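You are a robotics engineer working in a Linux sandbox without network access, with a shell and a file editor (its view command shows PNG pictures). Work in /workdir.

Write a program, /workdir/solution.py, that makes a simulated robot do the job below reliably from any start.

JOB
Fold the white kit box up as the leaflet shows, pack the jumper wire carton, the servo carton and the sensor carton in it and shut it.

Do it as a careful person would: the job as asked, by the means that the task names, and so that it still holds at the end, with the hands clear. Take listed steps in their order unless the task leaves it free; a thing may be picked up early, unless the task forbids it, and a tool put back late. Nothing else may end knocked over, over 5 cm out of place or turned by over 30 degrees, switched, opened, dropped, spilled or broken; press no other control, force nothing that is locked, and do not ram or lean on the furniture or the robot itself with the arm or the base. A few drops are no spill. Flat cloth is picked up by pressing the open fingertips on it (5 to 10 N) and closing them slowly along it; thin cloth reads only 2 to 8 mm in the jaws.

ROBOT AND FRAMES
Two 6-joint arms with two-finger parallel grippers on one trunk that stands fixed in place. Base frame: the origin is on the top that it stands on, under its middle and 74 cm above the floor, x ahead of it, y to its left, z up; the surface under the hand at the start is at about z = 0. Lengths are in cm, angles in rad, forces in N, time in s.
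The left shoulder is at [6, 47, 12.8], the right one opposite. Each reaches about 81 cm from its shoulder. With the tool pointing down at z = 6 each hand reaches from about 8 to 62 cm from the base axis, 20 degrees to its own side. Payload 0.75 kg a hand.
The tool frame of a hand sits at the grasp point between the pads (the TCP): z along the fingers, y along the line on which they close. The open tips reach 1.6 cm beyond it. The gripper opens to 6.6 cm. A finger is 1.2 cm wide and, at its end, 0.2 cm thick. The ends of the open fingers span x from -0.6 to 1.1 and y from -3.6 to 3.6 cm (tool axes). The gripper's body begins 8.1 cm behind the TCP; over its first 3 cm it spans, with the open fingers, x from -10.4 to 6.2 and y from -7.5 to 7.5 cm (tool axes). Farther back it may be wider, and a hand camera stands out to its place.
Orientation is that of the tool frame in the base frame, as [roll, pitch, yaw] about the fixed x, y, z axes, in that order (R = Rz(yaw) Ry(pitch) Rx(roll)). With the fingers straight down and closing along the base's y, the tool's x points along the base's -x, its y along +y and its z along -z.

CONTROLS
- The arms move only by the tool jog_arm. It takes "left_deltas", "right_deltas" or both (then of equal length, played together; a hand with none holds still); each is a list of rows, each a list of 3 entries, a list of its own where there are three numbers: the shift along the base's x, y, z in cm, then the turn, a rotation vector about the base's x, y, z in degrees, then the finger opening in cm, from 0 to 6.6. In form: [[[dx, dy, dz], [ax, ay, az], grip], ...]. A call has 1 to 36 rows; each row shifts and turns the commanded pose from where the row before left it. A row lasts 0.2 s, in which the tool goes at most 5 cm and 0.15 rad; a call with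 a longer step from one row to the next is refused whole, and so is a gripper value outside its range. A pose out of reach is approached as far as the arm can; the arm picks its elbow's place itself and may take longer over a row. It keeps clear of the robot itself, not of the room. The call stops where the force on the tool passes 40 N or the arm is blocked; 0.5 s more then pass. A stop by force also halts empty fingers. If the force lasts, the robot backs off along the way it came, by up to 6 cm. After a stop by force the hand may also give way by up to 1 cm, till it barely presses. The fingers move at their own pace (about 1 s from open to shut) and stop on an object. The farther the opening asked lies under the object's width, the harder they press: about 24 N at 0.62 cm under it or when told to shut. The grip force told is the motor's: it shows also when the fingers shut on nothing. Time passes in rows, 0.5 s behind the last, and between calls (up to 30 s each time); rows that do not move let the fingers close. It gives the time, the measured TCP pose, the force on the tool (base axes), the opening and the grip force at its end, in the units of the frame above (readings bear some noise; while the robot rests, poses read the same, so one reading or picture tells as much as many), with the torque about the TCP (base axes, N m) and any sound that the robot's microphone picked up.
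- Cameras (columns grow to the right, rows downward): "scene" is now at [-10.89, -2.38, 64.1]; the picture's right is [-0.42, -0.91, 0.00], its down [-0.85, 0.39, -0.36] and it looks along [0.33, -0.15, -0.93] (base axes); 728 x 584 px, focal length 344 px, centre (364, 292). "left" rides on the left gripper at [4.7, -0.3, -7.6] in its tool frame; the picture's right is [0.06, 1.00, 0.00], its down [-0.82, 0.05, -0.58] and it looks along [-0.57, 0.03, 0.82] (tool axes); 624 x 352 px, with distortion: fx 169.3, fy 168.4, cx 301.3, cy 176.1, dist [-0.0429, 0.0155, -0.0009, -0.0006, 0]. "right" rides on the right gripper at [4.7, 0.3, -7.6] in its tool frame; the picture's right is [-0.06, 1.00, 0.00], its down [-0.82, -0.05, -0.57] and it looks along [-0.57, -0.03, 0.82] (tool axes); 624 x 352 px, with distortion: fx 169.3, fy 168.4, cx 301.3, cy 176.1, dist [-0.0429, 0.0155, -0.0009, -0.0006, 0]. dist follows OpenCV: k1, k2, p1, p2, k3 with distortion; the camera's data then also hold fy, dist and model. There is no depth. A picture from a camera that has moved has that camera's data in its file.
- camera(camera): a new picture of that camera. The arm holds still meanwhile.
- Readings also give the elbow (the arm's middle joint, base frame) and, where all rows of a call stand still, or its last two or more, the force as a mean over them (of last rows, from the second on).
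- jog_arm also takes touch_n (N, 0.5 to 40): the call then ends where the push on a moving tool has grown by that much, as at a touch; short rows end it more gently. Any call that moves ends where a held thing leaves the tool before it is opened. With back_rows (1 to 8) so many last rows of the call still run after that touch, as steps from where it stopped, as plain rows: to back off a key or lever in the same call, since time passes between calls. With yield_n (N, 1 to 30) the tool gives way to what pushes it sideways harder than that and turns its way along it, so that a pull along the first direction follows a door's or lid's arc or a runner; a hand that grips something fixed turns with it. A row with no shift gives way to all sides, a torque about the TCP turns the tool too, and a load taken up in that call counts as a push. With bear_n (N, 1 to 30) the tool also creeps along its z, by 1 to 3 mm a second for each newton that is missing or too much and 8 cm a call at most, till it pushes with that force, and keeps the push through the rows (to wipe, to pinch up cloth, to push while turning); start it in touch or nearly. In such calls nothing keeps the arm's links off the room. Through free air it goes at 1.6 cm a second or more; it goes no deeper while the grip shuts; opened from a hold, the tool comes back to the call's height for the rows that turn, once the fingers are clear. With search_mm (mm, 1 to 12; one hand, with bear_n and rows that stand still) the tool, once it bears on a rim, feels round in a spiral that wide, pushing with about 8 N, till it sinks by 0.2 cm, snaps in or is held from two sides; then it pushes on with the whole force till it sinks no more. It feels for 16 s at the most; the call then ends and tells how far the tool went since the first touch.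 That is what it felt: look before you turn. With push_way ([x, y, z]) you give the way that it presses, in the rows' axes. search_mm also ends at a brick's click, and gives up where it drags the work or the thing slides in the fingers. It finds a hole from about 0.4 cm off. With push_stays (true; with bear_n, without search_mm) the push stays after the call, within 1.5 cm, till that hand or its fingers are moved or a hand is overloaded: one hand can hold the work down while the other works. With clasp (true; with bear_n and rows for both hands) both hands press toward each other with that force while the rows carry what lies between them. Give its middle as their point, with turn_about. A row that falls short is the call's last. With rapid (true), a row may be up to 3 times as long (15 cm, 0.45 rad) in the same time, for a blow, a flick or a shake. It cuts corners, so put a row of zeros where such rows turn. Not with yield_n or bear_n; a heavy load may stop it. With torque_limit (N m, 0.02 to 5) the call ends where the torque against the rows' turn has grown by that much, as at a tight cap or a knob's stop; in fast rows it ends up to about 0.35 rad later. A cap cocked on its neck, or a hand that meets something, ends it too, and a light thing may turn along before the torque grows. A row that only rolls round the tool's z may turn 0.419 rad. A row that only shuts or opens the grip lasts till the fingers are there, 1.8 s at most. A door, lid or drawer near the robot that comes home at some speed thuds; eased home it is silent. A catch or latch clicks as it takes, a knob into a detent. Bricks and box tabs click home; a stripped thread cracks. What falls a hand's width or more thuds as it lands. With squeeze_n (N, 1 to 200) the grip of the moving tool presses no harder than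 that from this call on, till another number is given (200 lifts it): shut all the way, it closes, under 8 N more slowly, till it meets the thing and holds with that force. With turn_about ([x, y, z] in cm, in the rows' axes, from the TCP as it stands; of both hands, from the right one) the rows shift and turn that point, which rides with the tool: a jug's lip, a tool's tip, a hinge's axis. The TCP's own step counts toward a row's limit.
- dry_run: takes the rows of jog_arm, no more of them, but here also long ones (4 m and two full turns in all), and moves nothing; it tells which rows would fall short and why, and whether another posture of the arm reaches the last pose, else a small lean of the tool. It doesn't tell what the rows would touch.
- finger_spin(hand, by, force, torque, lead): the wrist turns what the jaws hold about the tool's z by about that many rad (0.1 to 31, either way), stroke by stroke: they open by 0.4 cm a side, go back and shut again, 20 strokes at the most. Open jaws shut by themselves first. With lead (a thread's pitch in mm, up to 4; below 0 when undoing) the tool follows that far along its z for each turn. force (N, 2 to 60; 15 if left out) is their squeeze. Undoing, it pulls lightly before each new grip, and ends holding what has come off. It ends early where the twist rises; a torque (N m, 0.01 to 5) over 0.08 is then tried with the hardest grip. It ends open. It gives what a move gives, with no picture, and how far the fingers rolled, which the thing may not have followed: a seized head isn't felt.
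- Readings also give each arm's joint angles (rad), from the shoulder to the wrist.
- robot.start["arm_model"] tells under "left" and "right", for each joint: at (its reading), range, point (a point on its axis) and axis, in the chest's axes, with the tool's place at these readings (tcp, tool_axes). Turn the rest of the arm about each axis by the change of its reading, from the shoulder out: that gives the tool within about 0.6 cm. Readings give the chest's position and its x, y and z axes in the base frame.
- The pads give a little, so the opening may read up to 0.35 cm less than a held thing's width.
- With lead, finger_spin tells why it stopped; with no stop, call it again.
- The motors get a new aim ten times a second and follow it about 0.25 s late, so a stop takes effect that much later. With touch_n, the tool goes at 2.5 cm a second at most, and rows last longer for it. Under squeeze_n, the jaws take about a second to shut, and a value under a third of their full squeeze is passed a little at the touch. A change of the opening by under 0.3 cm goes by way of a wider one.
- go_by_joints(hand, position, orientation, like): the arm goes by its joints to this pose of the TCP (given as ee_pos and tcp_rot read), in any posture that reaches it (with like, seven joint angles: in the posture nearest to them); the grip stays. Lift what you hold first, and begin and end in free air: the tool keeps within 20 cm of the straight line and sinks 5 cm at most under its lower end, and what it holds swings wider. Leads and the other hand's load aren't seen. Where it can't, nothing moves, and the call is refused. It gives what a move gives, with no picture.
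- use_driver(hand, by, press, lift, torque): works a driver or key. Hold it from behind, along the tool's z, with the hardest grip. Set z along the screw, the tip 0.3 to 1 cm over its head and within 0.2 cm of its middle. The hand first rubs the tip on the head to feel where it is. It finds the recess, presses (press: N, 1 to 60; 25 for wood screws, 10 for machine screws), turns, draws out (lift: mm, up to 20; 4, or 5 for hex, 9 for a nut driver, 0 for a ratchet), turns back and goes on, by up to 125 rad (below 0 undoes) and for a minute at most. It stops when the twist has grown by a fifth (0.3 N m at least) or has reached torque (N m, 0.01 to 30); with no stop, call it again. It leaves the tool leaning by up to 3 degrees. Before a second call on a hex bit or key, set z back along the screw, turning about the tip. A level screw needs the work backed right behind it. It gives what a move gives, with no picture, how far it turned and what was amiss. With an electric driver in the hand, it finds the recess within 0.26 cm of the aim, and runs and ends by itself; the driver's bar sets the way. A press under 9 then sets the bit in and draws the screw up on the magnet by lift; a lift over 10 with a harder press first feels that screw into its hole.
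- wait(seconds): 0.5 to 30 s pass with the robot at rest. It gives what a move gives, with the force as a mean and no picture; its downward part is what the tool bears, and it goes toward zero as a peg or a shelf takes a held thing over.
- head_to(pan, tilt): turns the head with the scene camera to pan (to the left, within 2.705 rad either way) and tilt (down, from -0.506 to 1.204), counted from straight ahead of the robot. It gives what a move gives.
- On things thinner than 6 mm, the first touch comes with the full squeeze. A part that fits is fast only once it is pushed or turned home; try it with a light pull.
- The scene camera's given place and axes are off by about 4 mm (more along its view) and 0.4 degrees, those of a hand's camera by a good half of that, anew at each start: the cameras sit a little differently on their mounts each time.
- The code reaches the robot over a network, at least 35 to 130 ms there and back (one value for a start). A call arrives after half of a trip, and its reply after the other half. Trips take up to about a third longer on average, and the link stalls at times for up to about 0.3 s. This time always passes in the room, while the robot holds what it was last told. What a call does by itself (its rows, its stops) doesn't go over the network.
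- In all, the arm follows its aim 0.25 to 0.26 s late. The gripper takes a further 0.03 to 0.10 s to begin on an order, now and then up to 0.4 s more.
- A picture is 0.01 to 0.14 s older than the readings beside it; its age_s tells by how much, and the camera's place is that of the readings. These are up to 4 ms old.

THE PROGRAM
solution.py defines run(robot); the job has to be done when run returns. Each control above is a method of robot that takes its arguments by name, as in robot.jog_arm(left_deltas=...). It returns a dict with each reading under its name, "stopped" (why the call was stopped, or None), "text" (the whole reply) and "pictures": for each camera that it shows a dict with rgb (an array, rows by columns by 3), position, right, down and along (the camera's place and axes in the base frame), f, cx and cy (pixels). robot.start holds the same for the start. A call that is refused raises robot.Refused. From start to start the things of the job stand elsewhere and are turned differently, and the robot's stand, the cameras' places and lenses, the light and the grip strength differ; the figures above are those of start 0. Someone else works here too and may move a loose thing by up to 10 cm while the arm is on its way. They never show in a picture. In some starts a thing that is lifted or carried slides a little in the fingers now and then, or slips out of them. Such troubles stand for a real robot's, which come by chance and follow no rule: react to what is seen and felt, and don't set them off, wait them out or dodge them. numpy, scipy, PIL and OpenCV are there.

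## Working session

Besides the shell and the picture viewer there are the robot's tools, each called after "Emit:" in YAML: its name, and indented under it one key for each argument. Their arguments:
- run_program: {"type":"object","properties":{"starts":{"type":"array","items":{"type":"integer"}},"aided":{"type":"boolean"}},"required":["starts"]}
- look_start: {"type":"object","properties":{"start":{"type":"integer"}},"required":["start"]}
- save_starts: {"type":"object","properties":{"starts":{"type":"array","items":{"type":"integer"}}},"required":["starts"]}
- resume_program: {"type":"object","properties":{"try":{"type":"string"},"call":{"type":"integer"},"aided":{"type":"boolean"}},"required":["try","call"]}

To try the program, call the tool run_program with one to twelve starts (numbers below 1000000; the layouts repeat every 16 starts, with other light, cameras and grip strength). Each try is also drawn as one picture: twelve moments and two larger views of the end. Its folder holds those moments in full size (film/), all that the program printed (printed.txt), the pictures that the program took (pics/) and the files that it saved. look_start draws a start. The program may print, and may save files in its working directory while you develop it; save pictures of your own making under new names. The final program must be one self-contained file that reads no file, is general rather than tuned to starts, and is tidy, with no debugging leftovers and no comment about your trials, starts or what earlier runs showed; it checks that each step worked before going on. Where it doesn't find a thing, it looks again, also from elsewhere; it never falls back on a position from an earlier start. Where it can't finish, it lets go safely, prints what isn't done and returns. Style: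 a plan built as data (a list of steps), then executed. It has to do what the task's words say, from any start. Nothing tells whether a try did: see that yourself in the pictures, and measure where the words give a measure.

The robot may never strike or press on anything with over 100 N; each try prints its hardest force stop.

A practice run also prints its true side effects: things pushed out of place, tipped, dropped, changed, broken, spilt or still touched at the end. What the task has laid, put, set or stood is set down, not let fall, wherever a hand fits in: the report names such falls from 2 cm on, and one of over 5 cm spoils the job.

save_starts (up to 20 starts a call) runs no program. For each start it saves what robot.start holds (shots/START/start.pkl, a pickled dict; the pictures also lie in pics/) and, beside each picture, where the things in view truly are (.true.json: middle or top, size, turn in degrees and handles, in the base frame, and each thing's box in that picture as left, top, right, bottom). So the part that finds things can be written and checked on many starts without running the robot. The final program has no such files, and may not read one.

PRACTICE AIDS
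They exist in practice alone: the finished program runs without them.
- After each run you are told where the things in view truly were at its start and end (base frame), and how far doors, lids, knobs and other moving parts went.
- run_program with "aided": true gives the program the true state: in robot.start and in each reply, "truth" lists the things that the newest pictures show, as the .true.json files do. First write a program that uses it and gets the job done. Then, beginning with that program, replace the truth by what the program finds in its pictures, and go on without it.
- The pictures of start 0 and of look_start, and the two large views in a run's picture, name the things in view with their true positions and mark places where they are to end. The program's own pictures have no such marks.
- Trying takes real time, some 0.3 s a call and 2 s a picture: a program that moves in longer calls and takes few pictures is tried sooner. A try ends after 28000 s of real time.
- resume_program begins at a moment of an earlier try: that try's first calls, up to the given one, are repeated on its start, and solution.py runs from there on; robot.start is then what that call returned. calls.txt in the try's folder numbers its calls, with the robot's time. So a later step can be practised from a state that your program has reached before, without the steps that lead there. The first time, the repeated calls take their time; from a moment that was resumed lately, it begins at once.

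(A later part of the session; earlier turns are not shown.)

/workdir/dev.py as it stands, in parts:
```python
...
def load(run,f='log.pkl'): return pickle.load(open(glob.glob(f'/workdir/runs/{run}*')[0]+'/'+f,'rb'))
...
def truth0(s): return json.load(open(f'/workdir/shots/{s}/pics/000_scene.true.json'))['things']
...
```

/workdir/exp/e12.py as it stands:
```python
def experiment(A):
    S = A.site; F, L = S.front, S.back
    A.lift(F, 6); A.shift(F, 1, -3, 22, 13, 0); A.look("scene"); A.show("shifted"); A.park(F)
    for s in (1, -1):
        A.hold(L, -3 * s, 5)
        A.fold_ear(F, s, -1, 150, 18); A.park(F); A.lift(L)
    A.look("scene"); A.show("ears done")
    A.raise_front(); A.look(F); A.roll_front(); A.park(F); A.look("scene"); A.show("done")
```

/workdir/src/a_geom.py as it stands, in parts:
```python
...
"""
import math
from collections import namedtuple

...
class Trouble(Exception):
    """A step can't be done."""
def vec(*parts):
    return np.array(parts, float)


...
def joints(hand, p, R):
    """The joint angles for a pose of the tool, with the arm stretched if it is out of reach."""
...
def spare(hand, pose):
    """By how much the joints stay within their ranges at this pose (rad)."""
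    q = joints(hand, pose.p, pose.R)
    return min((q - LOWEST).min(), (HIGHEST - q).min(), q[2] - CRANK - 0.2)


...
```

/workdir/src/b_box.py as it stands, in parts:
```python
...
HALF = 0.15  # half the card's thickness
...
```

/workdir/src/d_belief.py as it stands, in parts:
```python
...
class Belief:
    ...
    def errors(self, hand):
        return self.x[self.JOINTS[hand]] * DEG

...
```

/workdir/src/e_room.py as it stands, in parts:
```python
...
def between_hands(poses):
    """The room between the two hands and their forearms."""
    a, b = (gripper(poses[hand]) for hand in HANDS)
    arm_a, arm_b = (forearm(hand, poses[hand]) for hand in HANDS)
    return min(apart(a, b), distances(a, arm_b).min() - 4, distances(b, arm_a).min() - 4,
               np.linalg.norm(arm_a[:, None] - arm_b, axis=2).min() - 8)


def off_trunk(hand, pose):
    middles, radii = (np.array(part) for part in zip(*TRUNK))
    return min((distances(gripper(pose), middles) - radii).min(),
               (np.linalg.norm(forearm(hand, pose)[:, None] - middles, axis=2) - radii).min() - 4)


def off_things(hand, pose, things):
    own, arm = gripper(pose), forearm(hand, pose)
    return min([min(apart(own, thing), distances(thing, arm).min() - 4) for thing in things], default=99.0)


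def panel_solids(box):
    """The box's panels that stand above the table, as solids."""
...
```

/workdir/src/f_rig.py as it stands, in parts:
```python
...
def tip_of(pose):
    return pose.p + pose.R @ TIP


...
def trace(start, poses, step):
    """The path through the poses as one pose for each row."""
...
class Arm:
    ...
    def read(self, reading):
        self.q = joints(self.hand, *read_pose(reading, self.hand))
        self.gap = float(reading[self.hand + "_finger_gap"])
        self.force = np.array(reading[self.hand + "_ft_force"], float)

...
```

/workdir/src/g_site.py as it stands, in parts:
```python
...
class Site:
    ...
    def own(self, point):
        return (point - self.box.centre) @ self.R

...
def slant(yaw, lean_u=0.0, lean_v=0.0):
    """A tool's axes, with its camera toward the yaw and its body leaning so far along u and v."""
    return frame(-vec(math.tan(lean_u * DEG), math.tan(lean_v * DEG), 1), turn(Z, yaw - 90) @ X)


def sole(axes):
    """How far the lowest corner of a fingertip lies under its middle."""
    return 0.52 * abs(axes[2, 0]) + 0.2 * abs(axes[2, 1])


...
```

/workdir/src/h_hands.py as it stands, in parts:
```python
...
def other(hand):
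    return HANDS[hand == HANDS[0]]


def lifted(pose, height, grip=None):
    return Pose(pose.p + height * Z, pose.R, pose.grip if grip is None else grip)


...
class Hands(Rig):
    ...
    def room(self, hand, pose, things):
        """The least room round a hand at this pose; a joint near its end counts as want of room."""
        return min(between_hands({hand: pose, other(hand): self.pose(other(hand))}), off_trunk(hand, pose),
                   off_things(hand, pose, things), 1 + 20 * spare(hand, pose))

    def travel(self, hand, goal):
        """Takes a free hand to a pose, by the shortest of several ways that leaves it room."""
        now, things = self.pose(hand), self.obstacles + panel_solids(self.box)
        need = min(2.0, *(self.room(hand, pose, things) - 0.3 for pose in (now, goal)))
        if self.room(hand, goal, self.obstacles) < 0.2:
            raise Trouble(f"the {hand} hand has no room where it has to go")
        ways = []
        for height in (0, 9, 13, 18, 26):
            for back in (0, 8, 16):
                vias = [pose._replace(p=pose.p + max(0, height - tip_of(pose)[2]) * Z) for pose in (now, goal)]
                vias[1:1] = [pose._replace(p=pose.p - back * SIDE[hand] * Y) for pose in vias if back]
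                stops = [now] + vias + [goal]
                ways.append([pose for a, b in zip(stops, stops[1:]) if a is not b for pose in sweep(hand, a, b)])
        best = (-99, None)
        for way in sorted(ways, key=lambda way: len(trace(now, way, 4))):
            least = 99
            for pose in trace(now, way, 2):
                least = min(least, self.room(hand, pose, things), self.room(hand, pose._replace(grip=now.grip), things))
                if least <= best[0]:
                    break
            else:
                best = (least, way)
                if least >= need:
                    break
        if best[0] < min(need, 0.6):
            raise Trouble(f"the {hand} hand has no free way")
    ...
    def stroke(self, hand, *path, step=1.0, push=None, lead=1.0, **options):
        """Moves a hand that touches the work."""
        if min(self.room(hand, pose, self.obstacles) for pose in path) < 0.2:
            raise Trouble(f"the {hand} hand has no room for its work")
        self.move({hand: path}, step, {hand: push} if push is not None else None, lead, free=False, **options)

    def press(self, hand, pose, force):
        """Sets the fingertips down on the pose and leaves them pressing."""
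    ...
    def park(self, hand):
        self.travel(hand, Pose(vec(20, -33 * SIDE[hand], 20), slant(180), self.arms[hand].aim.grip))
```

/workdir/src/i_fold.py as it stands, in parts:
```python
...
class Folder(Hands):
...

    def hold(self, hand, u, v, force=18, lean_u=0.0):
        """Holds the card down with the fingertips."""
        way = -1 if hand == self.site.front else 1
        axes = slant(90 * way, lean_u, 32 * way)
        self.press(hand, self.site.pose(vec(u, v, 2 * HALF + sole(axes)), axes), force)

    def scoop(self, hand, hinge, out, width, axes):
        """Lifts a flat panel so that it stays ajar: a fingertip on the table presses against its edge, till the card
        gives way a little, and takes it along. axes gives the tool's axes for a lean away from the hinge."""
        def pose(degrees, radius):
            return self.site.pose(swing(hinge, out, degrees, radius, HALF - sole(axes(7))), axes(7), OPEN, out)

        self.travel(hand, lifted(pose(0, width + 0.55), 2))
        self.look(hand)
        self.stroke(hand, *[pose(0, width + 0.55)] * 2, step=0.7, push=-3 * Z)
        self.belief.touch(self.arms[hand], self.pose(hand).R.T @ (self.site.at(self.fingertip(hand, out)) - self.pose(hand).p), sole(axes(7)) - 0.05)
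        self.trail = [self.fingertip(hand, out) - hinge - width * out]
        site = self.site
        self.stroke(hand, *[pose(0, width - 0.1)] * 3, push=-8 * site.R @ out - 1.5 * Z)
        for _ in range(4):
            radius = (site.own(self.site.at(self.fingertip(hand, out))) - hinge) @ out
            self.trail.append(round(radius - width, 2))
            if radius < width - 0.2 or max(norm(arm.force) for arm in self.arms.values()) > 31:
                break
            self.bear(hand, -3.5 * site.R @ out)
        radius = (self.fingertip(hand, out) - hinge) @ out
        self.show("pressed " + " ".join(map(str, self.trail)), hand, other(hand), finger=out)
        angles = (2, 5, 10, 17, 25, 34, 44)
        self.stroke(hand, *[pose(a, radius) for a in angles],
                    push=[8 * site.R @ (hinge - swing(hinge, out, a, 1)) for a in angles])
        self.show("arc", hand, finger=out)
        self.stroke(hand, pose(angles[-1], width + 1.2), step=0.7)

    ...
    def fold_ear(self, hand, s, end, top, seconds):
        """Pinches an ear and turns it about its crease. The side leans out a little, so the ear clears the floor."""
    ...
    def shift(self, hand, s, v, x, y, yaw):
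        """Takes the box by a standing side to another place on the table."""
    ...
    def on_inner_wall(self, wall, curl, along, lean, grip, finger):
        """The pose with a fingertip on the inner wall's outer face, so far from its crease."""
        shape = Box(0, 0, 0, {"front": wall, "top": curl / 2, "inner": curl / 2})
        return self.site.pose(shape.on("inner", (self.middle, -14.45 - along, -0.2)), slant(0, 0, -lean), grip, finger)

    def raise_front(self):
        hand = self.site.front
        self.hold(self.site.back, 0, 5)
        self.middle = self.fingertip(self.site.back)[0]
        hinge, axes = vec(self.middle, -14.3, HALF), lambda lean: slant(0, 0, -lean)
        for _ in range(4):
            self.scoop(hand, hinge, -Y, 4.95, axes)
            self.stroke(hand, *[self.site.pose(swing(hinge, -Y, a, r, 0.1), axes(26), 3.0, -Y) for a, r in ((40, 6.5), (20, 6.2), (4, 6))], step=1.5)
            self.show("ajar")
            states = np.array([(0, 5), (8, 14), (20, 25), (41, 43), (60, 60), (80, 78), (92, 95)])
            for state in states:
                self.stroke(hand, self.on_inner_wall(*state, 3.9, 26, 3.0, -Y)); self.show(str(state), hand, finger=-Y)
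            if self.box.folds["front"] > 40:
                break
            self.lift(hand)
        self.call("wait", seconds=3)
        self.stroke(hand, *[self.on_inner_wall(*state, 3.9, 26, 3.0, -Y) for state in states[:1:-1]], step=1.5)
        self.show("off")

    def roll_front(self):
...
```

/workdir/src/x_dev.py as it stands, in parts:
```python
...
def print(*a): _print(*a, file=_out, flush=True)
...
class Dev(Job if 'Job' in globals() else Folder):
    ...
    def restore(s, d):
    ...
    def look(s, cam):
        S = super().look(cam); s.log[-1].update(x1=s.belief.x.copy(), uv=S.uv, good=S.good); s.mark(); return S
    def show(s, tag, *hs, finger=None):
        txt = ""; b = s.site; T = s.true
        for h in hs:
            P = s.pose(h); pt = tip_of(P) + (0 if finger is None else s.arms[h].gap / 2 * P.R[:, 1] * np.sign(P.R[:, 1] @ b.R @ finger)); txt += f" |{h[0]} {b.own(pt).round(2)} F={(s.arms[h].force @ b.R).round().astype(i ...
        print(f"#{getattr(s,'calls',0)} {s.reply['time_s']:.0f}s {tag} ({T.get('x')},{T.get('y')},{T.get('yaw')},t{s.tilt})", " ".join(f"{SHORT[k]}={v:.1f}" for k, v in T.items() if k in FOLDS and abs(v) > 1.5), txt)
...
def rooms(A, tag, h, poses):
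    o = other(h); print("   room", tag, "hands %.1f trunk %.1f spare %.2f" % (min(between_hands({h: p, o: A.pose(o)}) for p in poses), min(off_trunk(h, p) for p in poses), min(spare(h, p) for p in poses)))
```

Emit:
resume_program:
  try: "032_start13"
  call: 95
  aided: true

```text
start 13: the program ran to its end; ended at 257 s after 1 calls; force stops 0; side effects: none; picture: runs/033_start13/film.png
truly, at the start (base frame, cm): white kit box middle [18.2, 14.4, 0.2], turned -1.0 degrees; jumper wire carton middle [11.3, -16.4, 0.9], turned -61.0 degrees; white kit box inside top [18.2, 14.6, 0.3], turned -1.0 degrees; servo carton middle [1.3, -18.0, 1.0], turned -139.0 degrees; sensor carton middle [31.7, -15.8, 1.0], turned 161.0 degrees; box leaflet middle [48.7, 17.8, 13.3], turned -70.0 degrees; white kit box right side middle [29.9, 14.3, 0.2], turned to 0.0 degrees (shut 90.0, open 0.0); white kit box right front ear middle [29.8, 3.0, 0.2], turned to -0.0 degrees (shut 90.0, open 0.0); white kit box inner wall middle [18.0, -2.5, 0.2], turned to -0.0 degrees (shut 90.0, open 0.0); white kit box right back ear middle [30.1, 25.5, 0.2], turned to 0.0 degrees (shut 90.0, open 0.0); white kit box front wall middle [18.1, 3.2, 0.2], turned to -0.0 degrees (shut 90.0, open 0.0); white kit box wall top middle [18.0, 0.3, 0.2], turned to -0.0 degrees (shut 90.0, open 0.0); white kit box back wall middle [18.4, 25.7, 0.2], turned to -0.0 degrees (shut 90.0, open 0.0); label printer power button middle [48.1, -40.2, 8.3], slid to -0.0 (shut 0.0, open 0.2); white kit box right lid wing middle [29.2, 36.6, 0.2], turned to 0.0 degrees (shut 90.0, open 0.0); white kit box left side middle [6.5, 14.6, 0.2], turned to 0.0 degrees (shut 90.0, open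 0.0)
truly, at the end (base frame, cm): white kit box middle [18.0, 14.4, 0.2], turned 1.0 degrees; jumper wire carton middle [11.3, -16.4, 0.9], turned -61.0 degrees; white kit box inside top [18.0, 14.6, 0.3], turned 1.0 degrees; servo carton middle [1.3, -18.0, 1.0], turned -139.0 degrees; sensor carton middle [31.7, -15.8, 1.0], turned 161.0 degrees; white kit box front wall middle [18.1, 3.2, 0.2], turned to 0.2 degrees (shut 90.0, open 0.0); white kit box right front ear middle [27.7, 3.3, 2.7], turned to -1.0 degrees (shut 90.0, open 0.0); white kit box right side middle [27.5, 14.5, 2.7], turned to 81.0 degrees (shut 90.0, open 0.0); white kit box wall top middle [18.1, 0.3, 0.2], turned to -0.0 degrees (shut 90.0, open 0.0); white kit box inner wall middle [18.1, -2.5, 0.2], turned to 0.0 degrees (shut 90.0, open 0.0); white kit box left front ear middle [8.6, 3.1, 2.7], turned to -0.4 degrees (shut 90.0, open 0.0); white kit box left side middle [8.5, 14.3, 2.7], turned to 83.3 degrees (shut 90.0, open 0.0); white kit box right back ear middle [24.6, 23.2, 3.1], turned to 81.7 degrees (shut 90.0, open 0.0); white kit box left back ear middle [11.2, 22.7, 3.0], turned to 89.5 degrees (shut 90.0, open 0.0); white kit box back wall middle [17.8, 25.7, 0.2], turned to 0.0 degrees (shut 90.0, open 0.0); white kit box lid middle [17.7, 36.4, 0.2], turned to -0.0 degrees (shut 90.0, open 0.0)
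truly, parts that move: white kit box right side turns from 90 (shut) to 0 (open) degrees: 0 at the start, 0 to 84.8 on the way, 81 at the end; white kit box right front ear turns from 90 (shut) to 0 (open) degrees: -0 at the start, -1.1 to -0 on the way, -1 at the end; white kit box inner wall turns from 90 (shut) to 0 (open) degrees: -0 at the start, -0 to -0 on the way, 0 at the end; white kit box right back ear turns from 90 (shut) to 0 (open) degrees: 0 at the start, -1.1 to 148.7 on the way, 81.7 at the end; white kit box front wall turns from 90 (shut) to 0 (open) degrees: -0 at the start, -0 to 0.2 on the way, 0.2 at the end; white kit box wall top turns from 90 (shut) to 0 (open) degrees: -0 at the start, -0 to -0 on the way, -0 at the end; white kit box back wall turns from 90 (shut) to 0 (open) degrees: -0 at the start, -0.2 to 0.1 on the way, 0 at the end; label printer power button slides from 0 (shut) to 2 (open) mm: -0 at the start, -0 to -0 on the way, -0 at the end
```

```bash
cd /workdir; ./last
```

```text
== /workdir/runs/033_start13
resumed 254.6 254.8
Traceback (most recent call last):
  File "solution.py", line 1094, in run
    try: experiment(A)
  File "solution.py", line 1105, in experiment
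    A.lift(F, 6); A.shift(F, 1, -3, 22, 13, 0); A.look("scene"); A.show("shifted"); A.park(F)
  File "solution.py", line 973, in shift
    self.travel(hand, lifted(pose(self.site, 2.6), 4))
  File "solution.py", line 829, in travel
    raise Trouble(f"the {hand} hand has no room where it has to go")
<run_path>.Trouble: the right hand has no room where it has to go
```

```bash
cd /workdir; cp runs/032_start13/state.pkl state.pkl; sed -i 's/A.lift(F, 6); A.shift(F, 1, -3, 22, 13, 0); A.look("scene"); A.show("shifted"); A.park(F)/A.lift(F, 6); A.park(F); A.shift(L, 1, 2, 22, 13, 0); A.look("scene"); A.show("shifted")/' exp/e12.py; ./mk e12
```

```text
(no output)
```

Emit:
resume_program:
  try: "032_start13"
  call: 95
  aided: true

```text
start 13: the program ran to its end; ended at 286 s after 12 calls; force stops 0; side effects: pack box right front ear is still touched; pack box left back ear is still touched; picture: runs/034_start13/film.png
truly, at the start (base frame, cm): white kit box middle [18.2, 14.4, 0.2], turned -1.0 degrees; jumper wire carton middle [11.3, -16.4, 0.9], turned -61.0 degrees; white kit box inside top [18.2, 14.6, 0.3], turned -1.0 degrees; servo carton middle [1.3, -18.0, 1.0], turned -139.0 degrees; sensor carton middle [31.7, -15.8, 1.0], turned 161.0 degrees; box leaflet middle [48.7, 17.8, 13.3], turned -70.0 degrees; white kit box right side middle [29.9, 14.3, 0.2], turned to 0.0 degrees (shut 90.0, open 0.0); white kit box right front ear middle [29.8, 3.0, 0.2], turned to -0.0 degrees (shut 90.0, open 0.0); white kit box inner wall middle [18.0, -2.5, 0.2], turned to -0.0 degrees (shut 90.0, open 0.0); white kit box right back ear middle [30.1, 25.5, 0.2], turned to 0.0 degrees (shut 90.0, open 0.0); white kit box front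 wall middle [18.1, 3.2, 0.2], turned to -0.0 degrees (shut 90.0, open 0.0); white kit box wall top middle [18.0, 0.3, 0.2], turned to -0.0 degrees (shut 90.0, open 0.0); white kit box back wall middle [18.4, 25.7, 0.2], turned to -0.0 degrees (shut 90.0, open 0.0); label printer power button middle [48.1, -40.2, 8.3], slid to -0.0 (shut 0.0, open 0.2); white kit box right lid wing middle [29.2, 36.6, 0.2], turned to 0.0 degrees (shut 90.0, open 0.0); white kit box left side middle [6.5, 14.6, 0.2], turned to 0.0 degrees (shut 90.0, open 0.0)
truly, at the end (base frame, cm): white kit box middle [20.8, 13.1, 0.2], turned 2.0 degrees; jumper wire carton middle [11.3, -16.4, 0.9], turned -61.0 degrees; white kit box inside top [20.8, 13.2, 0.3], turned 2.0 degrees; servo carton middle [1.3, -18.0, 1.0], turned -139.0 degrees; sensor carton middle [31.7, -15.8, 1.0], turned 161.0 degrees; white kit box right front ear middle [30.6, 2.1, 2.7], turned to -0.2 degrees (shut 90.0, open 0.0); white kit box left back ear middle [14.2, 22.0, 2.6], turned to 73.1 degrees (shut 90.0, open 0.0); white kit box back wall middle [20.5, 24.3, 0.2], turned to 0.1 degrees (shut 90.0, open 0.0); white kit box left side middle [11.8, 12.8, 2.7], turned to 92.1 degrees (shut 90.0, open 0.0); white kit box right back ear middle [27.1, 22.0, 2.9], turned to 81.7 degrees (shut 90.0, open 0.0); white kit box front wall middle [21.2, 1.8, 0.2], turned to 0.2 degrees (shut 90.0, open 0.0); white kit box wall top middle [21.3, -1.0, 0.2], turned to -0.0 degrees (shut 90.0, open 0.0); white kit box inner wall middle [21.4, -3.9, 0.2], turned to 0.0 degrees (shut 90.0, open 0.0); white kit box right side middle [30.2, 13.4, 2.7], turned to 85.4 degrees (shut 90.0, open 0.0); white kit box lid middle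 [20.1, 35.0, 0.2], turned to -0.0 degrees (shut 90.0, open 0.0); white kit box left front ear middle [12.1, 1.5, 2.7], turned to -0.4 degrees (shut 90.0, open 0.0)
truly, parts that move: white kit box right side turns from 90 (shut) to 0 (open) degrees: 0 at the start, 0 to 85.4 on the way, 85.4 at the end; white kit box right front ear turns from 90 (shut) to 0 (open) degrees: -0 at the start, -1 to -0 on the way, -0.2 at the end; white kit box inner wall turns from 90 (shut) to 0 (open) degrees: -0 at the start, -0 to -0 on the way, 0 at the end; white kit box right back ear turns from 90 (shut) to 0 (open) degrees: 0 at the start, 0 to 81.8 on the way, 81.7 at the end; white kit box front wall turns from 90 (shut) to 0 (open) degrees: -0 at the start, -0 to 0.2 on the way, 0.2 at the end; white kit box wall top turns from 90 (shut) to 0 (open) degrees: -0 at the start, -0 to -0 on the way, -0 at the end; white kit box back wall turns from 90 (shut) to 0 (open) degrees: -0 at the start, -0 to 0.1 on the way, 0.1 at the end; label printer power button slides from 0 (shut) to 2 (open) mm: -0 at the start, -0 to -0 on the way, -0 at the end
```

```bash
cd /workdir; ./last
```

```text
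== /workdir/runs/034_start13
resumed 254.6 254.8
#102 273s shifted (21.4,13.1,1.0,t0) S+=81.2 be+=81.7 S-=83.3 be-=89.4 
Traceback (most recent call last):
  File "solution.py", line 1094, in run
    try: experiment(A)
  File "solution.py", line 1108, in experiment
    A.fold_ear(F, s, -1, 150, 18); A.park(F); A.lift(L)
  File "solution.py", line 960, in fold_ear
    self.stroke(hand, *[pose(a, 0) for a in np.linspace(10, top, 15)], step=1.2)
  File "solution.py", line 858, in stroke
    raise Trouble(f"the {hand} hand has no room for its work")
<run_path>.Trouble: the right hand has no room for its work
```

```bash
cd /workdir; cp runs/034_start13/state.pkl state.pkl; python3 - <<'E'
p='src/h_hands.py'; s=open(p).read()
s=s.replace('''        if min(self.room(hand, pose, self.obstacles) for pose in path) < 0.2:
''','''        if min(self.room(hand, pose, self.obstacles) for pose in path) < 0.2:
            rooms(self, "work", hand, path)  # DEV
''')
s=s.replace('''        if self.room(hand, goal, self.obstacles) < 0.2:
''','''        if self.room(hand, goal, self.obstacles) < 0.2:
            rooms(self, "goal", hand, [goal])  # DEV
''')
open(p,'w').write(s)
E
cat > exp/e12.py <<'E'
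def experiment(A):
    S = A.site; F, L = S.front, S.back
    A.park(L)
    for s in (1, -1):
        A.fold_ear(F, s, -1, 150, 18)
    A.park(F); A.look("scene"); A.show("ears done")
    A.raise_front(); A.look(F); A.roll_front(); A.park(F); A.look("scene"); A.show("done")
E
./mk e12
```

```text
(no output)
```

Emit:
resume_program:
  try: "034_start13"
  call: 102
  aided: true

```text
start 13: the program ran to its end; ended at 287 s after 4 calls; force stops 0; side effects: pack box right front ear is still touched; picture: runs/035_start13/film.png
truly, at the start (base frame, cm): white kit box middle [18.2, 14.4, 0.2], turned -1.0 degrees; jumper wire carton middle [11.3, -16.4, 0.9], turned -61.0 degrees; white kit box inside top [18.2, 14.6, 0.3], turned -1.0 degrees; servo carton middle [1.3, -18.0, 1.0], turned -139.0 degrees; sensor carton middle [31.7, -15.8, 1.0], turned 161.0 degrees; box leaflet middle [48.7, 17.8, 13.3], turned -70.0 degrees; white kit box right side middle [29.9, 14.3, 0.2], turned to 0.0 degrees (shut 90.0, open 0.0); white kit box right front ear middle [29.8, 3.0, 0.2], turned to -0.0 degrees (shut 90.0, open 0.0); white kit box inner wall middle [18.0, -2.5, 0.2], turned to -0.0 degrees (shut 90.0, open 0.0); white kit box right back ear middle [30.1, 25.5, 0.2], turned to 0.0 degrees (shut 90.0, open 0.0); white kit box front wall middle [18.1, 3.2, 0.2], turned to -0.0 degrees (shut 90.0, open 0.0); white kit box wall top middle [18.0, 0.3, 0.2], turned to -0.0 degrees (shut 90.0, open 0.0); white kit box back wall middle [18.4, 25.7, 0.2], turned to -0.0 degrees (shut 90.0, open 0.0); label printer power button middle [48.1, -40.2, 8.3], slid to -0.0 (shut 0.0, open 0.2); white kit box right lid wing middle [29.2, 36.6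, 0.2], turned to 0.0 degrees (shut 90.0, open 0.0); white kit box left side middle [6.5, 14.6, 0.2], turned to 0.0 degrees (shut 90.0, open 0.0)
truly, at the end (base frame, cm): white kit box middle [21.3, 13.1, 0.2], turned 1.0 degrees; jumper wire carton middle [11.3, -16.4, 0.9], turned -61.0 degrees; white kit box inside top [21.3, 13.3, 0.3], turned 1.0 degrees; servo carton middle [1.3, -18.0, 1.0], turned -139.0 degrees; sensor carton middle [31.7, -15.8, 1.0], turned 161.0 degrees; white kit box right front ear middle [30.9, 2.0, 2.7], turned to -0.3 degrees (shut 90.0, open 0.0); white kit box front wall middle [21.5, 1.9, 0.2], turned to 0.2 degrees (shut 90.0, open 0.0); white kit box wall top middle [21.5, -1.0, 0.2], turned to -0.0 degrees (shut 90.0, open 0.0); white kit box inner wall middle [21.6, -3.9, 0.2], turned to 0.0 degrees (shut 90.0, open 0.0); white kit box right side middle [30.7, 13.2, 2.7], turned to 84.5 degrees (shut 90.0, open 0.0); white kit box left front ear middle [12.0, 1.7, 2.7], turned to -0.4 degrees (shut 90.0, open 0.0); white kit box lid middle [20.9, 35.0, 0.2], turned to 0.0 degrees (shut 90.0, open 0.0); white kit box right back ear middle [27.7, 21.9, 3.0], turned to 81.7 degrees (shut 90.0, open 0.0); white kit box left back ear middle [14.5, 21.3, 3.0], turned to 89.4 degrees (shut 90.0, open 0.0); white kit box back wall middle [21.1, 24.3, 0.2], turned to -0.2 degrees (shut 90.0, open 0.0); white kit box left lid wing middle [10.2, 35.2, 0.2], turned to 0.4 degrees (shut 90.0, open 0.0)
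truly, parts that move: white kit box right side turns from 90 (shut) to 0 (open) degrees: 0 at the start, 0 to 84.5 on the way, 84.5 at the end; white kit box right front ear turns from 90 (shut) to 0 (open) degrees: -0 at the start, -1 to -0 on the way, -0.3 at the end; white kit box inner wall turns from 90 (shut) to 0 (open) degrees: -0 at the start, -0 to -0 on the way, 0 at the end; white kit box right back ear turns from 90 (shut) to 0 (open) degrees: 0 at the start, 0 to 81.8 on the way, 81.7 at the end; white kit box front wall turns from 90 (shut) to 0 (open) degrees: -0 at the start, -0 to 0.2 on the way, 0.2 at the end; white kit box wall top turns from 90 (shut) to 0 (open) degrees: -0 at the start, -0 to -0 on the way, -0 at the end; white kit box back wall turns from 90 (shut) to 0 (open) degrees: -0 at the start, -0.2 to 0.1 on the way, -0.2 at the end; label printer power button slides from 0 (shut) to 2 (open) mm: -0 at the start, -0 to -0 on the way, -0 at the end
```

```bash
cd /workdir; ./last
```

```text
== /workdir/runs/035_start13
resumed 273.2 273.4
   room work hands 15.1 trunk 19.4 spare -0.20
Traceback (most recent call last):
  File "solution.py", line 1096, in run
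    try: experiment(A)
  File "solution.py", line 1109, in experiment
    A.fold_ear(F, s, -1, 150, 18)
  File "solution.py", line 962, in fold_ear
    self.stroke(hand, *[pose(a, 0) for a in np.linspace(10, top, 15)], step=1.2)
  File "solution.py", line 860, in stroke
    raise Trouble(f"the {hand} hand has no room for its work")
<run_path>.Trouble: the right hand has no room for its work
```

```bash
cd /workdir; cp runs/034_start13/state.pkl state.pkl; sed -i 's/    A.park(L)$/    A.shift(L, 1, 2, 22.5, 8.5, 0); A.park(L)/' exp/e12.py; ./mk e12
```

```text
(no output)
```

Emit:
resume_program:
  try: "034_start13"
  call: 102
  aided: true

```text
start 13: the program ran to its end; ended at 373 s after 22 calls; force stops 0; side effects: none; picture: runs/036_start13/film.png
truly, at the start (base frame, cm): white kit box middle [18.2, 14.4, 0.2], turned -1.0 degrees; jumper wire carton middle [11.3, -16.4, 0.9], turned -61.0 degrees; white kit box inside top [18.2, 14.6, 0.3], turned -1.0 degrees; servo carton middle [1.3, -18.0, 1.0], turned -139.0 degrees; sensor carton middle [31.7, -15.8, 1.0], turned 161.0 degrees; box leaflet middle [48.7, 17.8, 13.3], turned -70.0 degrees; white kit box right side middle [29.9, 14.3, 0.2], turned to 0.0 degrees (shut 90.0, open 0.0); white kit box right front ear middle [29.8, 3.0, 0.2], turned to -0.0 degrees (shut 90.0, open 0.0); white kit box inner wall middle [18.0, -2.5, 0.2], turned to -0.0 degrees (shut 90.0, open 0.0); white kit box right back ear middle [30.1, 25.5, 0.2], turned to 0.0 degrees (shut 90.0, open 0.0); white kit box front wall middle [18.1, 3.2, 0.2], turned to -0.0 degrees (shut 90.0, open 0.0); white kit box wall top middle [18.0, 0.3, 0.2], turned to -0.0 degrees (shut 90.0, open 0.0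); white kit box back wall middle [18.4, 25.7, 0.2], turned to -0.0 degrees (shut 90.0, open 0.0); label printer power button middle [48.1, -40.2, 8.3], slid to -0.0 (shut 0.0, open 0.2); white kit box right lid wing middle [29.2, 36.6, 0.2], turned to 0.0 degrees (shut 90.0, open 0.0); white kit box left side middle [6.5, 14.6, 0.2], turned to 0.0 degrees (shut 90.0, open 0.0)
truly, at the end (base frame, cm): white kit box middle [18.6, 11.7, 0.2], turned 15.0 degrees; jumper wire carton middle [11.3, -16.4, 0.9], turned -61.0 degrees; white kit box inside top [18.6, 11.9, 0.3], turned 15.0 degrees; servo carton middle [1.3, -18.0, 1.0], turned -139.0 degrees; sensor carton middle [31.7, -15.8, 1.0], turned 161.0 degrees; white kit box right lid wing middle [23.2, 36.0, 0.2], turned to 0.0 degrees (shut 90.0, open 0.0); white kit box right back ear middle [22.9, 21.9, 3.1], turned to 81.7 degrees (shut 90.0, open 0.0); white kit box lid middle [13.0, 32.9, 0.2], turned to 0.0 degrees (shut 90.0, open 0.0); white kit box back wall middle [15.7, 22.6, 0.2], turned to -0.0 degrees (shut 90.0, open 0.0); white kit box lid flap middle [10.3, 42.8, 0.2], turned to 0.2 degrees (shut 90.0, open 0.0); white kit box left back ear middle [10.1, 18.1, 3.0], turned to 89.3 degrees (shut 90.0, open 0.0); white kit box left lid wing middle [2.5, 30.5, 0.2], turned to 0.4 degrees (shut 90.0, open 0.0); white kit box right side middle [27.8, 14.2, 2.7], turned to 81.3 degrees (shut 90.0, open 0.0); white kit box left side middle [9.5, 9.3, 2.7], turned to 83.5 degrees (shut 90.0, open 0.0); label printer power button middle [48.1, -40.2, 8.3], slid to -0.0 (shut 0.0, open 0.2); white kit box right front ear middle [27.2, 5.4, 3.1], turned to 89.4 degrees (shut 90.0, open 0.0)
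truly, parts that move: white kit box right side turns from 90 (shut) to 0 (open) degrees: 0 at the start, 0 to 84.7 on the way, 81.3 at the end; white kit box right front ear turns from 90 (shut) to 0 (open) degrees: -0 at the start, -1 to 149.6 on the way, 89.4 at the end; white kit box inner wall turns from 90 (shut) to 0 (open) degrees: -0 at the start, -0 to -0 on the way, -0 at the end; white kit box right back ear turns from 90 (shut) to 0 (open) degrees: 0 at the start, 0 to 81.7 on the way, 81.7 at the end; white kit box front wall turns from 90 (shut) to 0 (open) degrees: -0 at the start, -0 to 0.3 on the way, 0.3 at the end; white kit box wall top turns from 90 (shut) to 0 (open) degrees: -0 at the start, -0 to -0 on the way, -0 at the end; white kit box back wall turns from 90 (shut) to 0 (open) degrees: -0 at the start, -0.2 to 1 on the way, -0 at the end; label printer power button slides from 0 (shut) to 2 (open) mm: -0 at the start, -0 to -0 on the way, -0 at the end
```

```bash
cd /workdir; ./last
```

```text
== /workdir/runs/036_start13
resumed 273.2 273.4
#114 324s off (21.9,9.8,1.0,t0) S+=81.4 fe+=89.6 be+=81.7 S-=83.2 be-=89.4 
#121 362s off (18.6,11.7,15.0,t0) S+=81.3 fe+=89.4 be+=81.7 S-=83.5 be-=89.3 fe-=81.3 
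#124 372s ears done (18.6,11.7,15.0,t0) S+=81.3 fe+=89.4 be+=81.7 S-=83.5 be-=89.3 fe-=81.3 
n run
    try: experiment(A)
  File "solution.py", line 1111, in experiment
    A.raise_front(); A.look(F); A.roll_front(); A.park(F); A.look("scene"); A.show("done")
  File "solution.py", line 987, in raise_front
    self.hold(self.site.back, 0, 5)
  File "solution.py", line 893, in hold
    self.press(hand, self.site.pose(vec(u, v, 2 * HALF + sole(axes)), axes), force)
  File "solution.py", line 865, in press
    self.travel(hand, lifted(pose, 2))
  File "solution.py", line 850, in travel
    raise Trouble(f"the {hand} hand has no free way")
<run_path>.Trouble: the left hand has no free way
```

```bash
cd /workdir; cp runs/036_start13/state.pkl state.pkl; python3 - <<'E'
p='src/i_fold.py'; s=open(p).read()
a=s.index("    def hold("); b=s.index("    def scoop(")
s=s[:a]+'''    def hold(self, hand, spots, work, force=18):
        """Holds the card down with the fingertips on one of the spots, leaving the other hand room for its work."""
        site, things = self.site, self.obstacles + panel_solids(self.box)
        way, best = -1 if hand == site.front else 1, (-99, None)
        for (u, v), lean_v, lean_u, yaw in itertools.product(spots, (22, 33, 10), (0, -14, 14), (90, 60, 120, 20, 160)):
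            axes = slant(yaw * way, lean_u, lean_v * way)
            pose = site.pose(vec(u, v, 2 * HALF + sole(axes)), axes)
            least = min(1 + 20 * spare(hand, pose), off_trunk(hand, pose), 1 + off_things(hand, pose, things))
            for busy in work:
                if least > best[0]:
                    least = min(least, between_hands({hand: pose, other(hand): busy}))
            best = max(best, (least, pose), key=lambda pair: pair[0])
            if best[0] > 2.5:
                break
        print("   hold room %.1f" % best[0], site.own(tip_of(best[1])))  # DEV
        if best[0] < 0.8:
            raise Trouble("the card can't be held down")
        self.press(hand, best[1], force)

'''+s[b:]
s=s.replace("self.hold(self.site.back, 0, 5)","self.hold(self.site.back, [(0, 2), (0, 4)], [self.on_inner_wall(90, 180, 3.3, 0, 1, Y), self.on_inner_wall(92, 95, 3.9, 26, 3, -Y)])")
s=s.replace("        hand = self.site.front\n        self.hold(self.site.back, [","        hand, self.middle = self.site.front, 0\n        self.hold(self.site.back, [")
open(p,'w').write(s)
p='src/a_geom.py'; s=open(p).read()
s=s.replace("import math\n","import itertools\nimport math\n")
open(p,'w').write(s)
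E
cat > exp/e12.py <<'E'
def experiment(A):
    S = A.site; F, L = S.front, S.back
    A.shift(L, 1, 2, 21, 11, 0); A.look("scene")
    A.raise_front(); A.look(F); A.roll_front(); A.park(F); A.look("scene"); A.show("done")
E
./mk e12
```

```text
(no output)
```

Emit:
resume_program:
  try: "036_start13"
  call: 124
  aided: true

```text
start 13: the program ran to its end; ended at 383 s after 5 calls; force stops 0; side effects: none; picture: runs/037_start13/film.png
truly, at the start (base frame, cm): white kit box middle [18.2, 14.4, 0.2], turned -1.0 degrees; jumper wire carton middle [11.3, -16.4, 0.9], turned -61.0 degrees; white kit box inside top [18.2, 14.6, 0.3], turned -1.0 degrees; servo carton middle [1.3, -18.0, 1.0], turned -139.0 degrees; sensor carton middle [31.7, -15.8, 1.0], turned 161.0 degrees; box leaflet middle [48.7, 17.8, 13.3], turned -70.0 degrees; white kit box right side middle [29.9, 14.3, 0.2], turned to 0.0 degrees (shut 90.0, open 0.0); white kit box right front ear middle [29.8, 3.0, 0.2], turned to -0.0 degrees (shut 90.0, open 0.0); white kit box inner wall middle [18.0, -2.5, 0.2], turned to -0.0 degrees (shut 90.0, open 0.0); white kit box right back ear middle [30.1, 25.5, 0.2], turned to 0.0 degrees (shut 90.0, open 0.0); white kit box front wall middle [18.1, 3.2, 0.2], turned to -0.0 degrees (shut 90.0, open 0.0); white kit box wall top middle [18.0, 0.3, 0.2], turned to -0.0 degrees (shut 90.0, open 0.0); white kit box back wall middle [18.4, 25.7, 0.2], turned to -0.0 degrees (shut 90.0, open 0.0); label printer power button middle [48.1, -40.2, 8.3], slid to -0.0 (shut 0.0, open 0.2); white kit box right lid wing middle [29.2, 36.6, 0.2], turned to 0.0 degrees (shut 90.0, open 0.0); white kit box left side middle [6.5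, 14.6, 0.2], turned to 0.0 degrees (shut 90.0, open 0.0)
truly, at the end (base frame, cm): white kit box middle [20.6, 11.2, 0.2], turned 2.0 degrees; jumper wire carton middle [11.3, -16.4, 0.9], turned -61.0 degrees; white kit box inside top [20.6, 11.4, 0.3], turned 2.0 degrees; servo carton middle [1.3, -18.0, 1.0], turned -139.0 degrees; sensor carton middle [31.7, -15.8, 1.0], turned 161.0 degrees; white kit box right side middle [30.1, 11.6, 2.7], turned to 81.4 degrees (shut 90.0, open 0.0); white kit box right back ear middle [26.9, 20.2, 3.1], turned to 81.7 degrees (shut 90.0, open 0.0); white kit box right front ear middle [27.5, 3.2, 3.1], turned to 89.4 degrees (shut 90.0, open 0.0); white kit box back wall middle [20.1, 22.5, 0.2], turned to -0.1 degrees (shut 90.0, open 0.0); white kit box front wall middle [21.0, 0.0, 0.2], turned to 0.2 degrees (shut 90.0, open 0.0); box leaflet middle [49.8, 17.7, 13.3], turned -72.0 degrees; white kit box left back ear middle [13.6, 19.3, 3.0], turned to 89.3 degrees (shut 90.0, open 0.0); white kit box wall top middle [21.2, -2.9, 0.2], turned to -0.0 degrees (shut 90.0, open 0.0); white kit box left front ear middle [14.4, 2.2, 3.0], turned to 81.2 degrees (shut 90.0, open 0.0); white kit box left side middle [11.1, 10.8, 2.7], turned to 83.5 degrees (shut 90.0, open 0.0); white kit box right lid wing middle [30.3, 33.9, 0.2], turned to 0.0 degrees (shut 90.0, open 0.0)
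truly, parts that move: white kit box right side turns from 90 (shut) to 0 (open) degrees: 0 at the start, 0 to 84.7 on the way, 81.4 at the end; white kit box right front ear turns from 90 (shut) to 0 (open) degrees: -0 at the start, -1 to 149.6 on the way, 89.4 at the end; white kit box inner wall turns from 90 (shut) to 0 (open) degrees: -0 at the start, -0 to -0 on the way, -0 at the end; white kit box right back ear turns from 90 (shut) to 0 (open) degrees: 0 at the start, 0 to 81.7 on the way, 81.7 at the end; white kit box front wall turns from 90 (shut) to 0 (open) degrees: -0 at the start, -0 to 0.3 on the way, 0.2 at the end; white kit box wall top turns from 90 (shut) to 0 (open) degrees: -0 at the start, -0 to -0 on the way, -0 at the end; white kit box back wall turns from 90 (shut) to 0 (open) degrees: -0 at the start, -0.2 to 1 on the way, -0.1 at the end; label printer power button slides from 0 (shut) to 2 (open) mm: -0 at the start, -0 to -0 on the way, -0 at the end
```

```bash
cd /workdir; ./last
```

```text
== /workdir/runs/037_start13
resumed 372.4 372.6
   hold room 1.9 [-0.    4.    0.58]
 1122, in experiment
    A.raise_front(); A.look(F); A.roll_front(); A.park(F); A.look("scene"); A.show("done")
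  File "solution.py", line 1001, in raise_front
    self.hold(self.site.back, [(0, 2), (0, 4)], [self.on_inner_wall(90, 180, 3.3, 0, 1, Y), self.on_inner_wall(92, 95, 3.9, 26, 3, -Y)])
  File "solution.py", line 907, in hold
    self.press(hand, best[1], force)
  File "solution.py", line 866, in press
    self.travel(hand, lifted(pose, 2))
  File "solution.py", line 851, in travel
    raise Trouble(f"the {hand} hand has no free way")
<run_path>.Trouble: the left hand has no free way
```

```bash
cd /workdir; cat > fake.py <<'E'
"""offline kinematic run of an experiment from a saved state: python3 fake.py eN run [time]"""
import sys, glob, pickle, os, time
os.chdir('/tmp')
src = "".join(open(f).read() for f in sorted(glob.glob('/workdir/src/[a-x]_*.py'))) + open(f'/workdir/exp/{sys.argv[1]}.py').read()
exec(compile(src, 'solution', 'exec'))
print = _print
class Fake(Dev):
    def __init__(s, run, t):
        H = pickle.load(open(glob.glob(f'/workdir/runs/{run}*')[0] + '/state.pkl', 'rb')); k = min(range(len(H)), key=lambda i: abs(H[i][0] - t) - 1e-6 * i)
        s.restore(H[k][1]); s.reply = {"time_s": H[k][0]}; s.log = []; s.hist = []
    def call(s, control, **a): return s.reply
    def look(s, cam): pass
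    def bear(s, *a): pass
    def anchor(s, h): s.arms[h].known = True
    def show(s, *a, **k): print("  ", a[0])
    def move(s, paths, step=3.0, push=None, lead=1.0, free=True, **o):
        for h, p in paths.items():
            path = trace(s.pose(h), list(p), step)
            if min(spare(h, q) for q in path) < -0.03: raise Trouble("reach")
            a = s.arms[h]; a.q = joints(h, path[-1].p, path[-1].R) - s.belief.errors(h); a.aim = path[-1]; a.gap = path[-1].grip
if __name__ == "__main__":
    A = Fake(sys.argv[2], float(sys.argv[3]) if len(sys.argv) > 3 else 1e9)
    t0 = time.time(); experiment(A); print("ok %.1f s" % (time.time() - t0))
E
cat > exp/d1.py <<'E'
def experiment(A):
    h=A.site.back; things=panel_solids(A.box); now=A.pose(h)
    axes=slant(90,0,10); goal=lifted(A.site.pose(vec(0,4,.6),axes),2)
    for n,p in (("now",now),("goal",goal)): print(n, A.site.own(tip_of(p)), off_things(h,p,things), spare(h,p), joints(h,p.p,p.R), off_things(h,p._replace(grip=2.6),things))
    A.raise_front(); A.roll_front()
E
python3 fake.py d1 037 2>&1 | tail -20
```

```text
now [10.09  1.6   6.57] 1.7602619157523445 0.8440210015776288 [ 0.91  0.35  1.6   0.08  1.27 -0.69] 1.7602619157523445
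goal [-0.   4.   2.6] 1.609740632047143 0.6360921900038866 [ 1.11  0.07  2.16  0.1   0.76 -0.5 ] 0.9490523415479811
   hold room 1.9 [-0.    4.    0.58]
Traceback (most recent call last):
  File "/workdir/fake.py", line 23, in <module>
    t0 = time.time(); experiment(A); print("ok %.1f s" % (time.time() - t0))
                      ~~~~~~~~~~^^^
  File "solution", line 1123, in experiment
  File "solution", line 1001, in raise_front
  File "solution", line 907, in hold
  File "solution", line 866, in press
  File "solution", line 851, in travel
Trouble: the left hand has no free way
```

```bash
cd /workdir; python3 - <<'E'
p='src/h_hands.py'; s=open(p).read()
s=s.replace('''        now, things = self.pose(hand), self.obstacles + panel_solids(self.box)
        need = min(2.0, *(self.room(hand, pose, things) - 0.3 for pose in (now, goal)))
''','''        def room(pose):
            return min(self.room(hand, pose._replace(grip=grip), things) for grip in {now.grip, goal.grip})

        now, things = self.pose(hand), self.obstacles + panel_solids(self.box)
        need = min(2.0, room(now) - 0.3, room(goal) - 0.3)
''')
s=s.replace("least = min(least, self.room(hand, pose, things), self.room(hand, pose._replace(grip=now.grip), things))","least = min(least, room(pose))")
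open(p,'w').write(s)
exec(open('/workdir/dev.py').read())
for k in range(16):
    for t in truth0(k):
        if 'leaflet' in t['name']: print(k,t)
print(set(t['name'] for k in range(16) for t in truth0(k) if 'kit box' not in t['name']))
E
python3 fake.py d1 037 2>&1 | tail -20
cat > exp/e12.py <<'E'
def experiment(A):
    S = A.site; F, L = S.front, S.back
    A.raise_front(); A.look(F); A.roll_front(); A.park(F); A.look("scene"); A.show("done")
E
./mk e12
```

```text
0 {'name': 'box leaflet', 'centre': [44.9, 23.8, 13.3], 'size': [42.0, 19.3, 26.5], 'yaw': -84.0, 'tilt': 0, 'foot_top_z': [0.0, 26.5], 'box': [0, 68, 253, 309]}
2 {'name': 'box leaflet', 'centre': [42.5, 15.5, 13.3], 'size': [42.0, 19.3, 26.5], 'yaw': -95.0, 'tilt': 0, 'foot_top_z': [0.0, 26.5], 'box': [0, 110, 308, 315]}
3 {'name': 'box leaflet', 'centre': [44.7, 7.4, 13.3], 'size': [42.0, 19.3, 26.5], 'yaw': -84.0, 'tilt': 0, 'foot_top_z': [0.0, 26.5], 'box': [274, 56, 495, 218]}
6 {'name': 'box leaflet', 'centre': [55.9, 6.4, 13.3], 'size': [42.0, 19.3, 26.5], 'yaw': -91.0, 'tilt': 0, 'foot_top_z': [0.0, 26.5], 'box': [57, 91, 322, 281]}
7 {'name': 'box leaflet', 'centre': [52.1, 13.6, 13.3], 'size': [42.0, 19.3, 26.5], 'yaw': -103.0, 'tilt': 0, 'foot_top_z': [0.0, 26.5], 'box': [192, 60, 384, 218]}
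8 {'name': 'box leaflet', 'centre': [43.9, 20.5, 13.3], 'size': [42.0, 19.3, 26.5], 'yaw': -102.0, 'tilt': 0, 'foot_top_z': [0.0, 26.5], 'box': [18, 191, 280, 346]}
9 {'name': 'box leaflet', 'centre': [36.7, 23.8, 13.3], 'size': [42.0, 19.3, 26.5], 'yaw': -94.0, 'tilt': 0, 'foot_top_z': [0.0, 26.5], 'box': [120, 90, 371, 272]}
13 {'name': 'box leaflet', 'centre': [48.7, 17.8, 13.3], 'size': [42.0, 19.3, 26.5], 'yaw': -70.0, 'tilt': 0, 'foot_top_z': [0.0, 26.5], 'box': [191, 55, 386, 230]}
15 {'name': 'box leaflet', 'centre': [39.2, 32.3, 13.3], 'size': [42.0, 19.3, 26.5], 'yaw': -104.0, 'tilt': 0, 'foot_top_z': [0.0, 26.5], 'box': [213, 47, 386, 240]}
{'sensor carton', 'box leaflet', 'label printer', 'label printer power button', 'servo carton', 'tape dispenser', 'jumper wire carton'}
   pressed [-0.   -0.55 -0.14] -0.1 -0.1 -0.1 -0.1
   arc
   ajar
   [0 5]
   [ 8 14]
   [20 25]
   [41 43]
   [60 60]
   [80 78]
   [92 95]
   off
   room goal hands 17.9 trunk 13.4 spare -0.05
Traceback (most recent call last):
  File "/workdir/fake.py", line 23, in <module>
    t0 = time.time(); experiment(A); print("ok %.1f s" % (time.time() - t0))
                      ~~~~~~~~~~^^^
  File "solution", line 1126, in experiment
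  File "solution", line 1023, in roll_front
  File "solution", line 834, in travel
Trouble: the right hand has no room where it has to go
```

Emit:
resume_program:
  try: "037_start13"
  call: 129
  aided: true

```text
start 13: the program ran to its end; ended at 499 s after 79 calls; force stops 0; side effects: pack box is still touched; picture: runs/038_start13/film.png
truly, at the start (base frame, cm): white kit box middle [18.2, 14.4, 0.2], turned -1.0 degrees; jumper wire carton middle [11.3, -16.4, 0.9], turned -61.0 degrees; white kit box inside top [18.2, 14.6, 0.3], turned -1.0 degrees; servo carton middle [1.3, -18.0, 1.0], turned -139.0 degrees; sensor carton middle [31.7, -15.8, 1.0], turned 161.0 degrees; box leaflet middle [48.7, 17.8, 13.3], turned -70.0 degrees; white kit box right side middle [29.9, 14.3, 0.2], turned to 0.0 degrees (shut 90.0, open 0.0); white kit box right front ear middle [29.8, 3.0, 0.2], turned to -0.0 degrees (shut 90.0, open 0.0); white kit box inner wall middle [18.0, -2.5, 0.2], turned to -0.0 degrees (shut 90.0, open 0.0); white kit box right back ear middle [30.1, 25.5, 0.2], turned to 0.0 degrees (shut 90.0, open 0.0); white kit box front wall middle [18.1, 3.2, 0.2], turned to -0.0 degrees (shut 90.0, open 0.0); white kit box wall top middle [18.0, 0.3, 0.2], turned to -0.0 degrees (shut 90.0, open 0.0); white kit box back wall middle [18.4, 25.7, 0.2], turned to -0.0 degrees (shut 90.0, open 0.0); label printer power button middle [48.1, -40.2, 8.3], slid to -0.0 (shut 0.0, open 0.2); white kit box right lid wing middle [29.2, 36.6, 0.2], turned to 0.0 degrees (shut 90.0, open 0.0); white kit box left side middle [6.5, 14.6, 0.2], turned to 0.0 degrees (shut 90.0, open 0.0)
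truly, at the end (base frame, cm): white kit box middle [20.7, 11.1, 0.1], turned 2.0 degrees; jumper wire carton middle [11.3, -16.4, 0.9], turned -61.0 degrees; white kit box inside top [20.7, 11.2, 0.3], turned 2.0 degrees; servo carton middle [1.3, -18.0, 1.0], turned -139.0 degrees; sensor carton middle [31.7, -15.8, 1.0], turned 161.0 degrees; white kit box back wall middle [20.2, 22.3, 0.2], turned to 0.3 degrees (shut 90.0, open 0.0); white kit box inner wall middle [21.4, -5.9, 0.2], turned to 0.7 degrees (shut 90.0, open 0.0); white kit box wall top middle [21.3, -3.0, 0.2], turned to 0.6 degrees (shut 90.0, open 0.0); white kit box left back ear middle [13.7, 19.2, 3.0], turned to 89.2 degrees (shut 90.0, open 0.0); white kit box right back ear middle [27.1, 20.1, 3.1], turned to 81.6 degrees (shut 90.0, open 0.0); white kit box front wall middle [21.2, -0.1, 0.2], turned to 0.1 degrees (shut 90.0, open 0.0); white kit box left front ear middle [14.5, 2.0, 3.0], turned to 81.1 degrees (shut 90.0, open 0.0); white kit box left side middle [11.3, 10.7, 2.7], turned to 83.4 degrees (shut 90.0, open 0.0); white kit box right side middle [30.2, 11.5, 2.7], turned to 81.2 degrees (shut 90.0, open 0.0); white kit box right front ear middle [27.7, 3.0, 3.1], turned to 89.3 degrees (shut 90.0, open 0.0); white kit box lid middle [19.8, 33.0, 0.2], turned to -0.3 degrees (shut 90.0, open 0.0)
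truly, parts that move: white kit box right side turns from 90 (shut) to 0 (open) degrees: 0 at the start, 0 to 82.7 on the way, 81.2 at the end; white kit box right front ear turns from 90 (shut) to 0 (open) degrees: -0 at the start, -0 to 89.4 on the way, 89.3 at the end; white kit box inner wall turns from 90 (shut) to 0 (open) degrees: -0 at the start, -0 to 11.5 on the way, 0.7 at the end; white kit box right back ear turns from 90 (shut) to 0 (open) degrees: 0 at the start, 0 to 81.7 on the way, 81.6 at the end; white kit box front wall turns from 90 (shut) to 0 (open) degrees: -0 at the start, -0 to 6.3 on the way, 0.1 at the end; white kit box wall top turns from 90 (shut) to 0 (open) degrees: -0 at the start, -0.2 to 11.9 on the way, 0.6 at the end; white kit box back wall turns from 90 (shut) to 0 (open) degrees: -0 at the start, -0.1 to 0.3 on the way, 0.3 at the end; label printer power button slides from 0 (shut) to 2 (open) mm: -0 at the start, -0 to -0 on the way, -0 at the end
```

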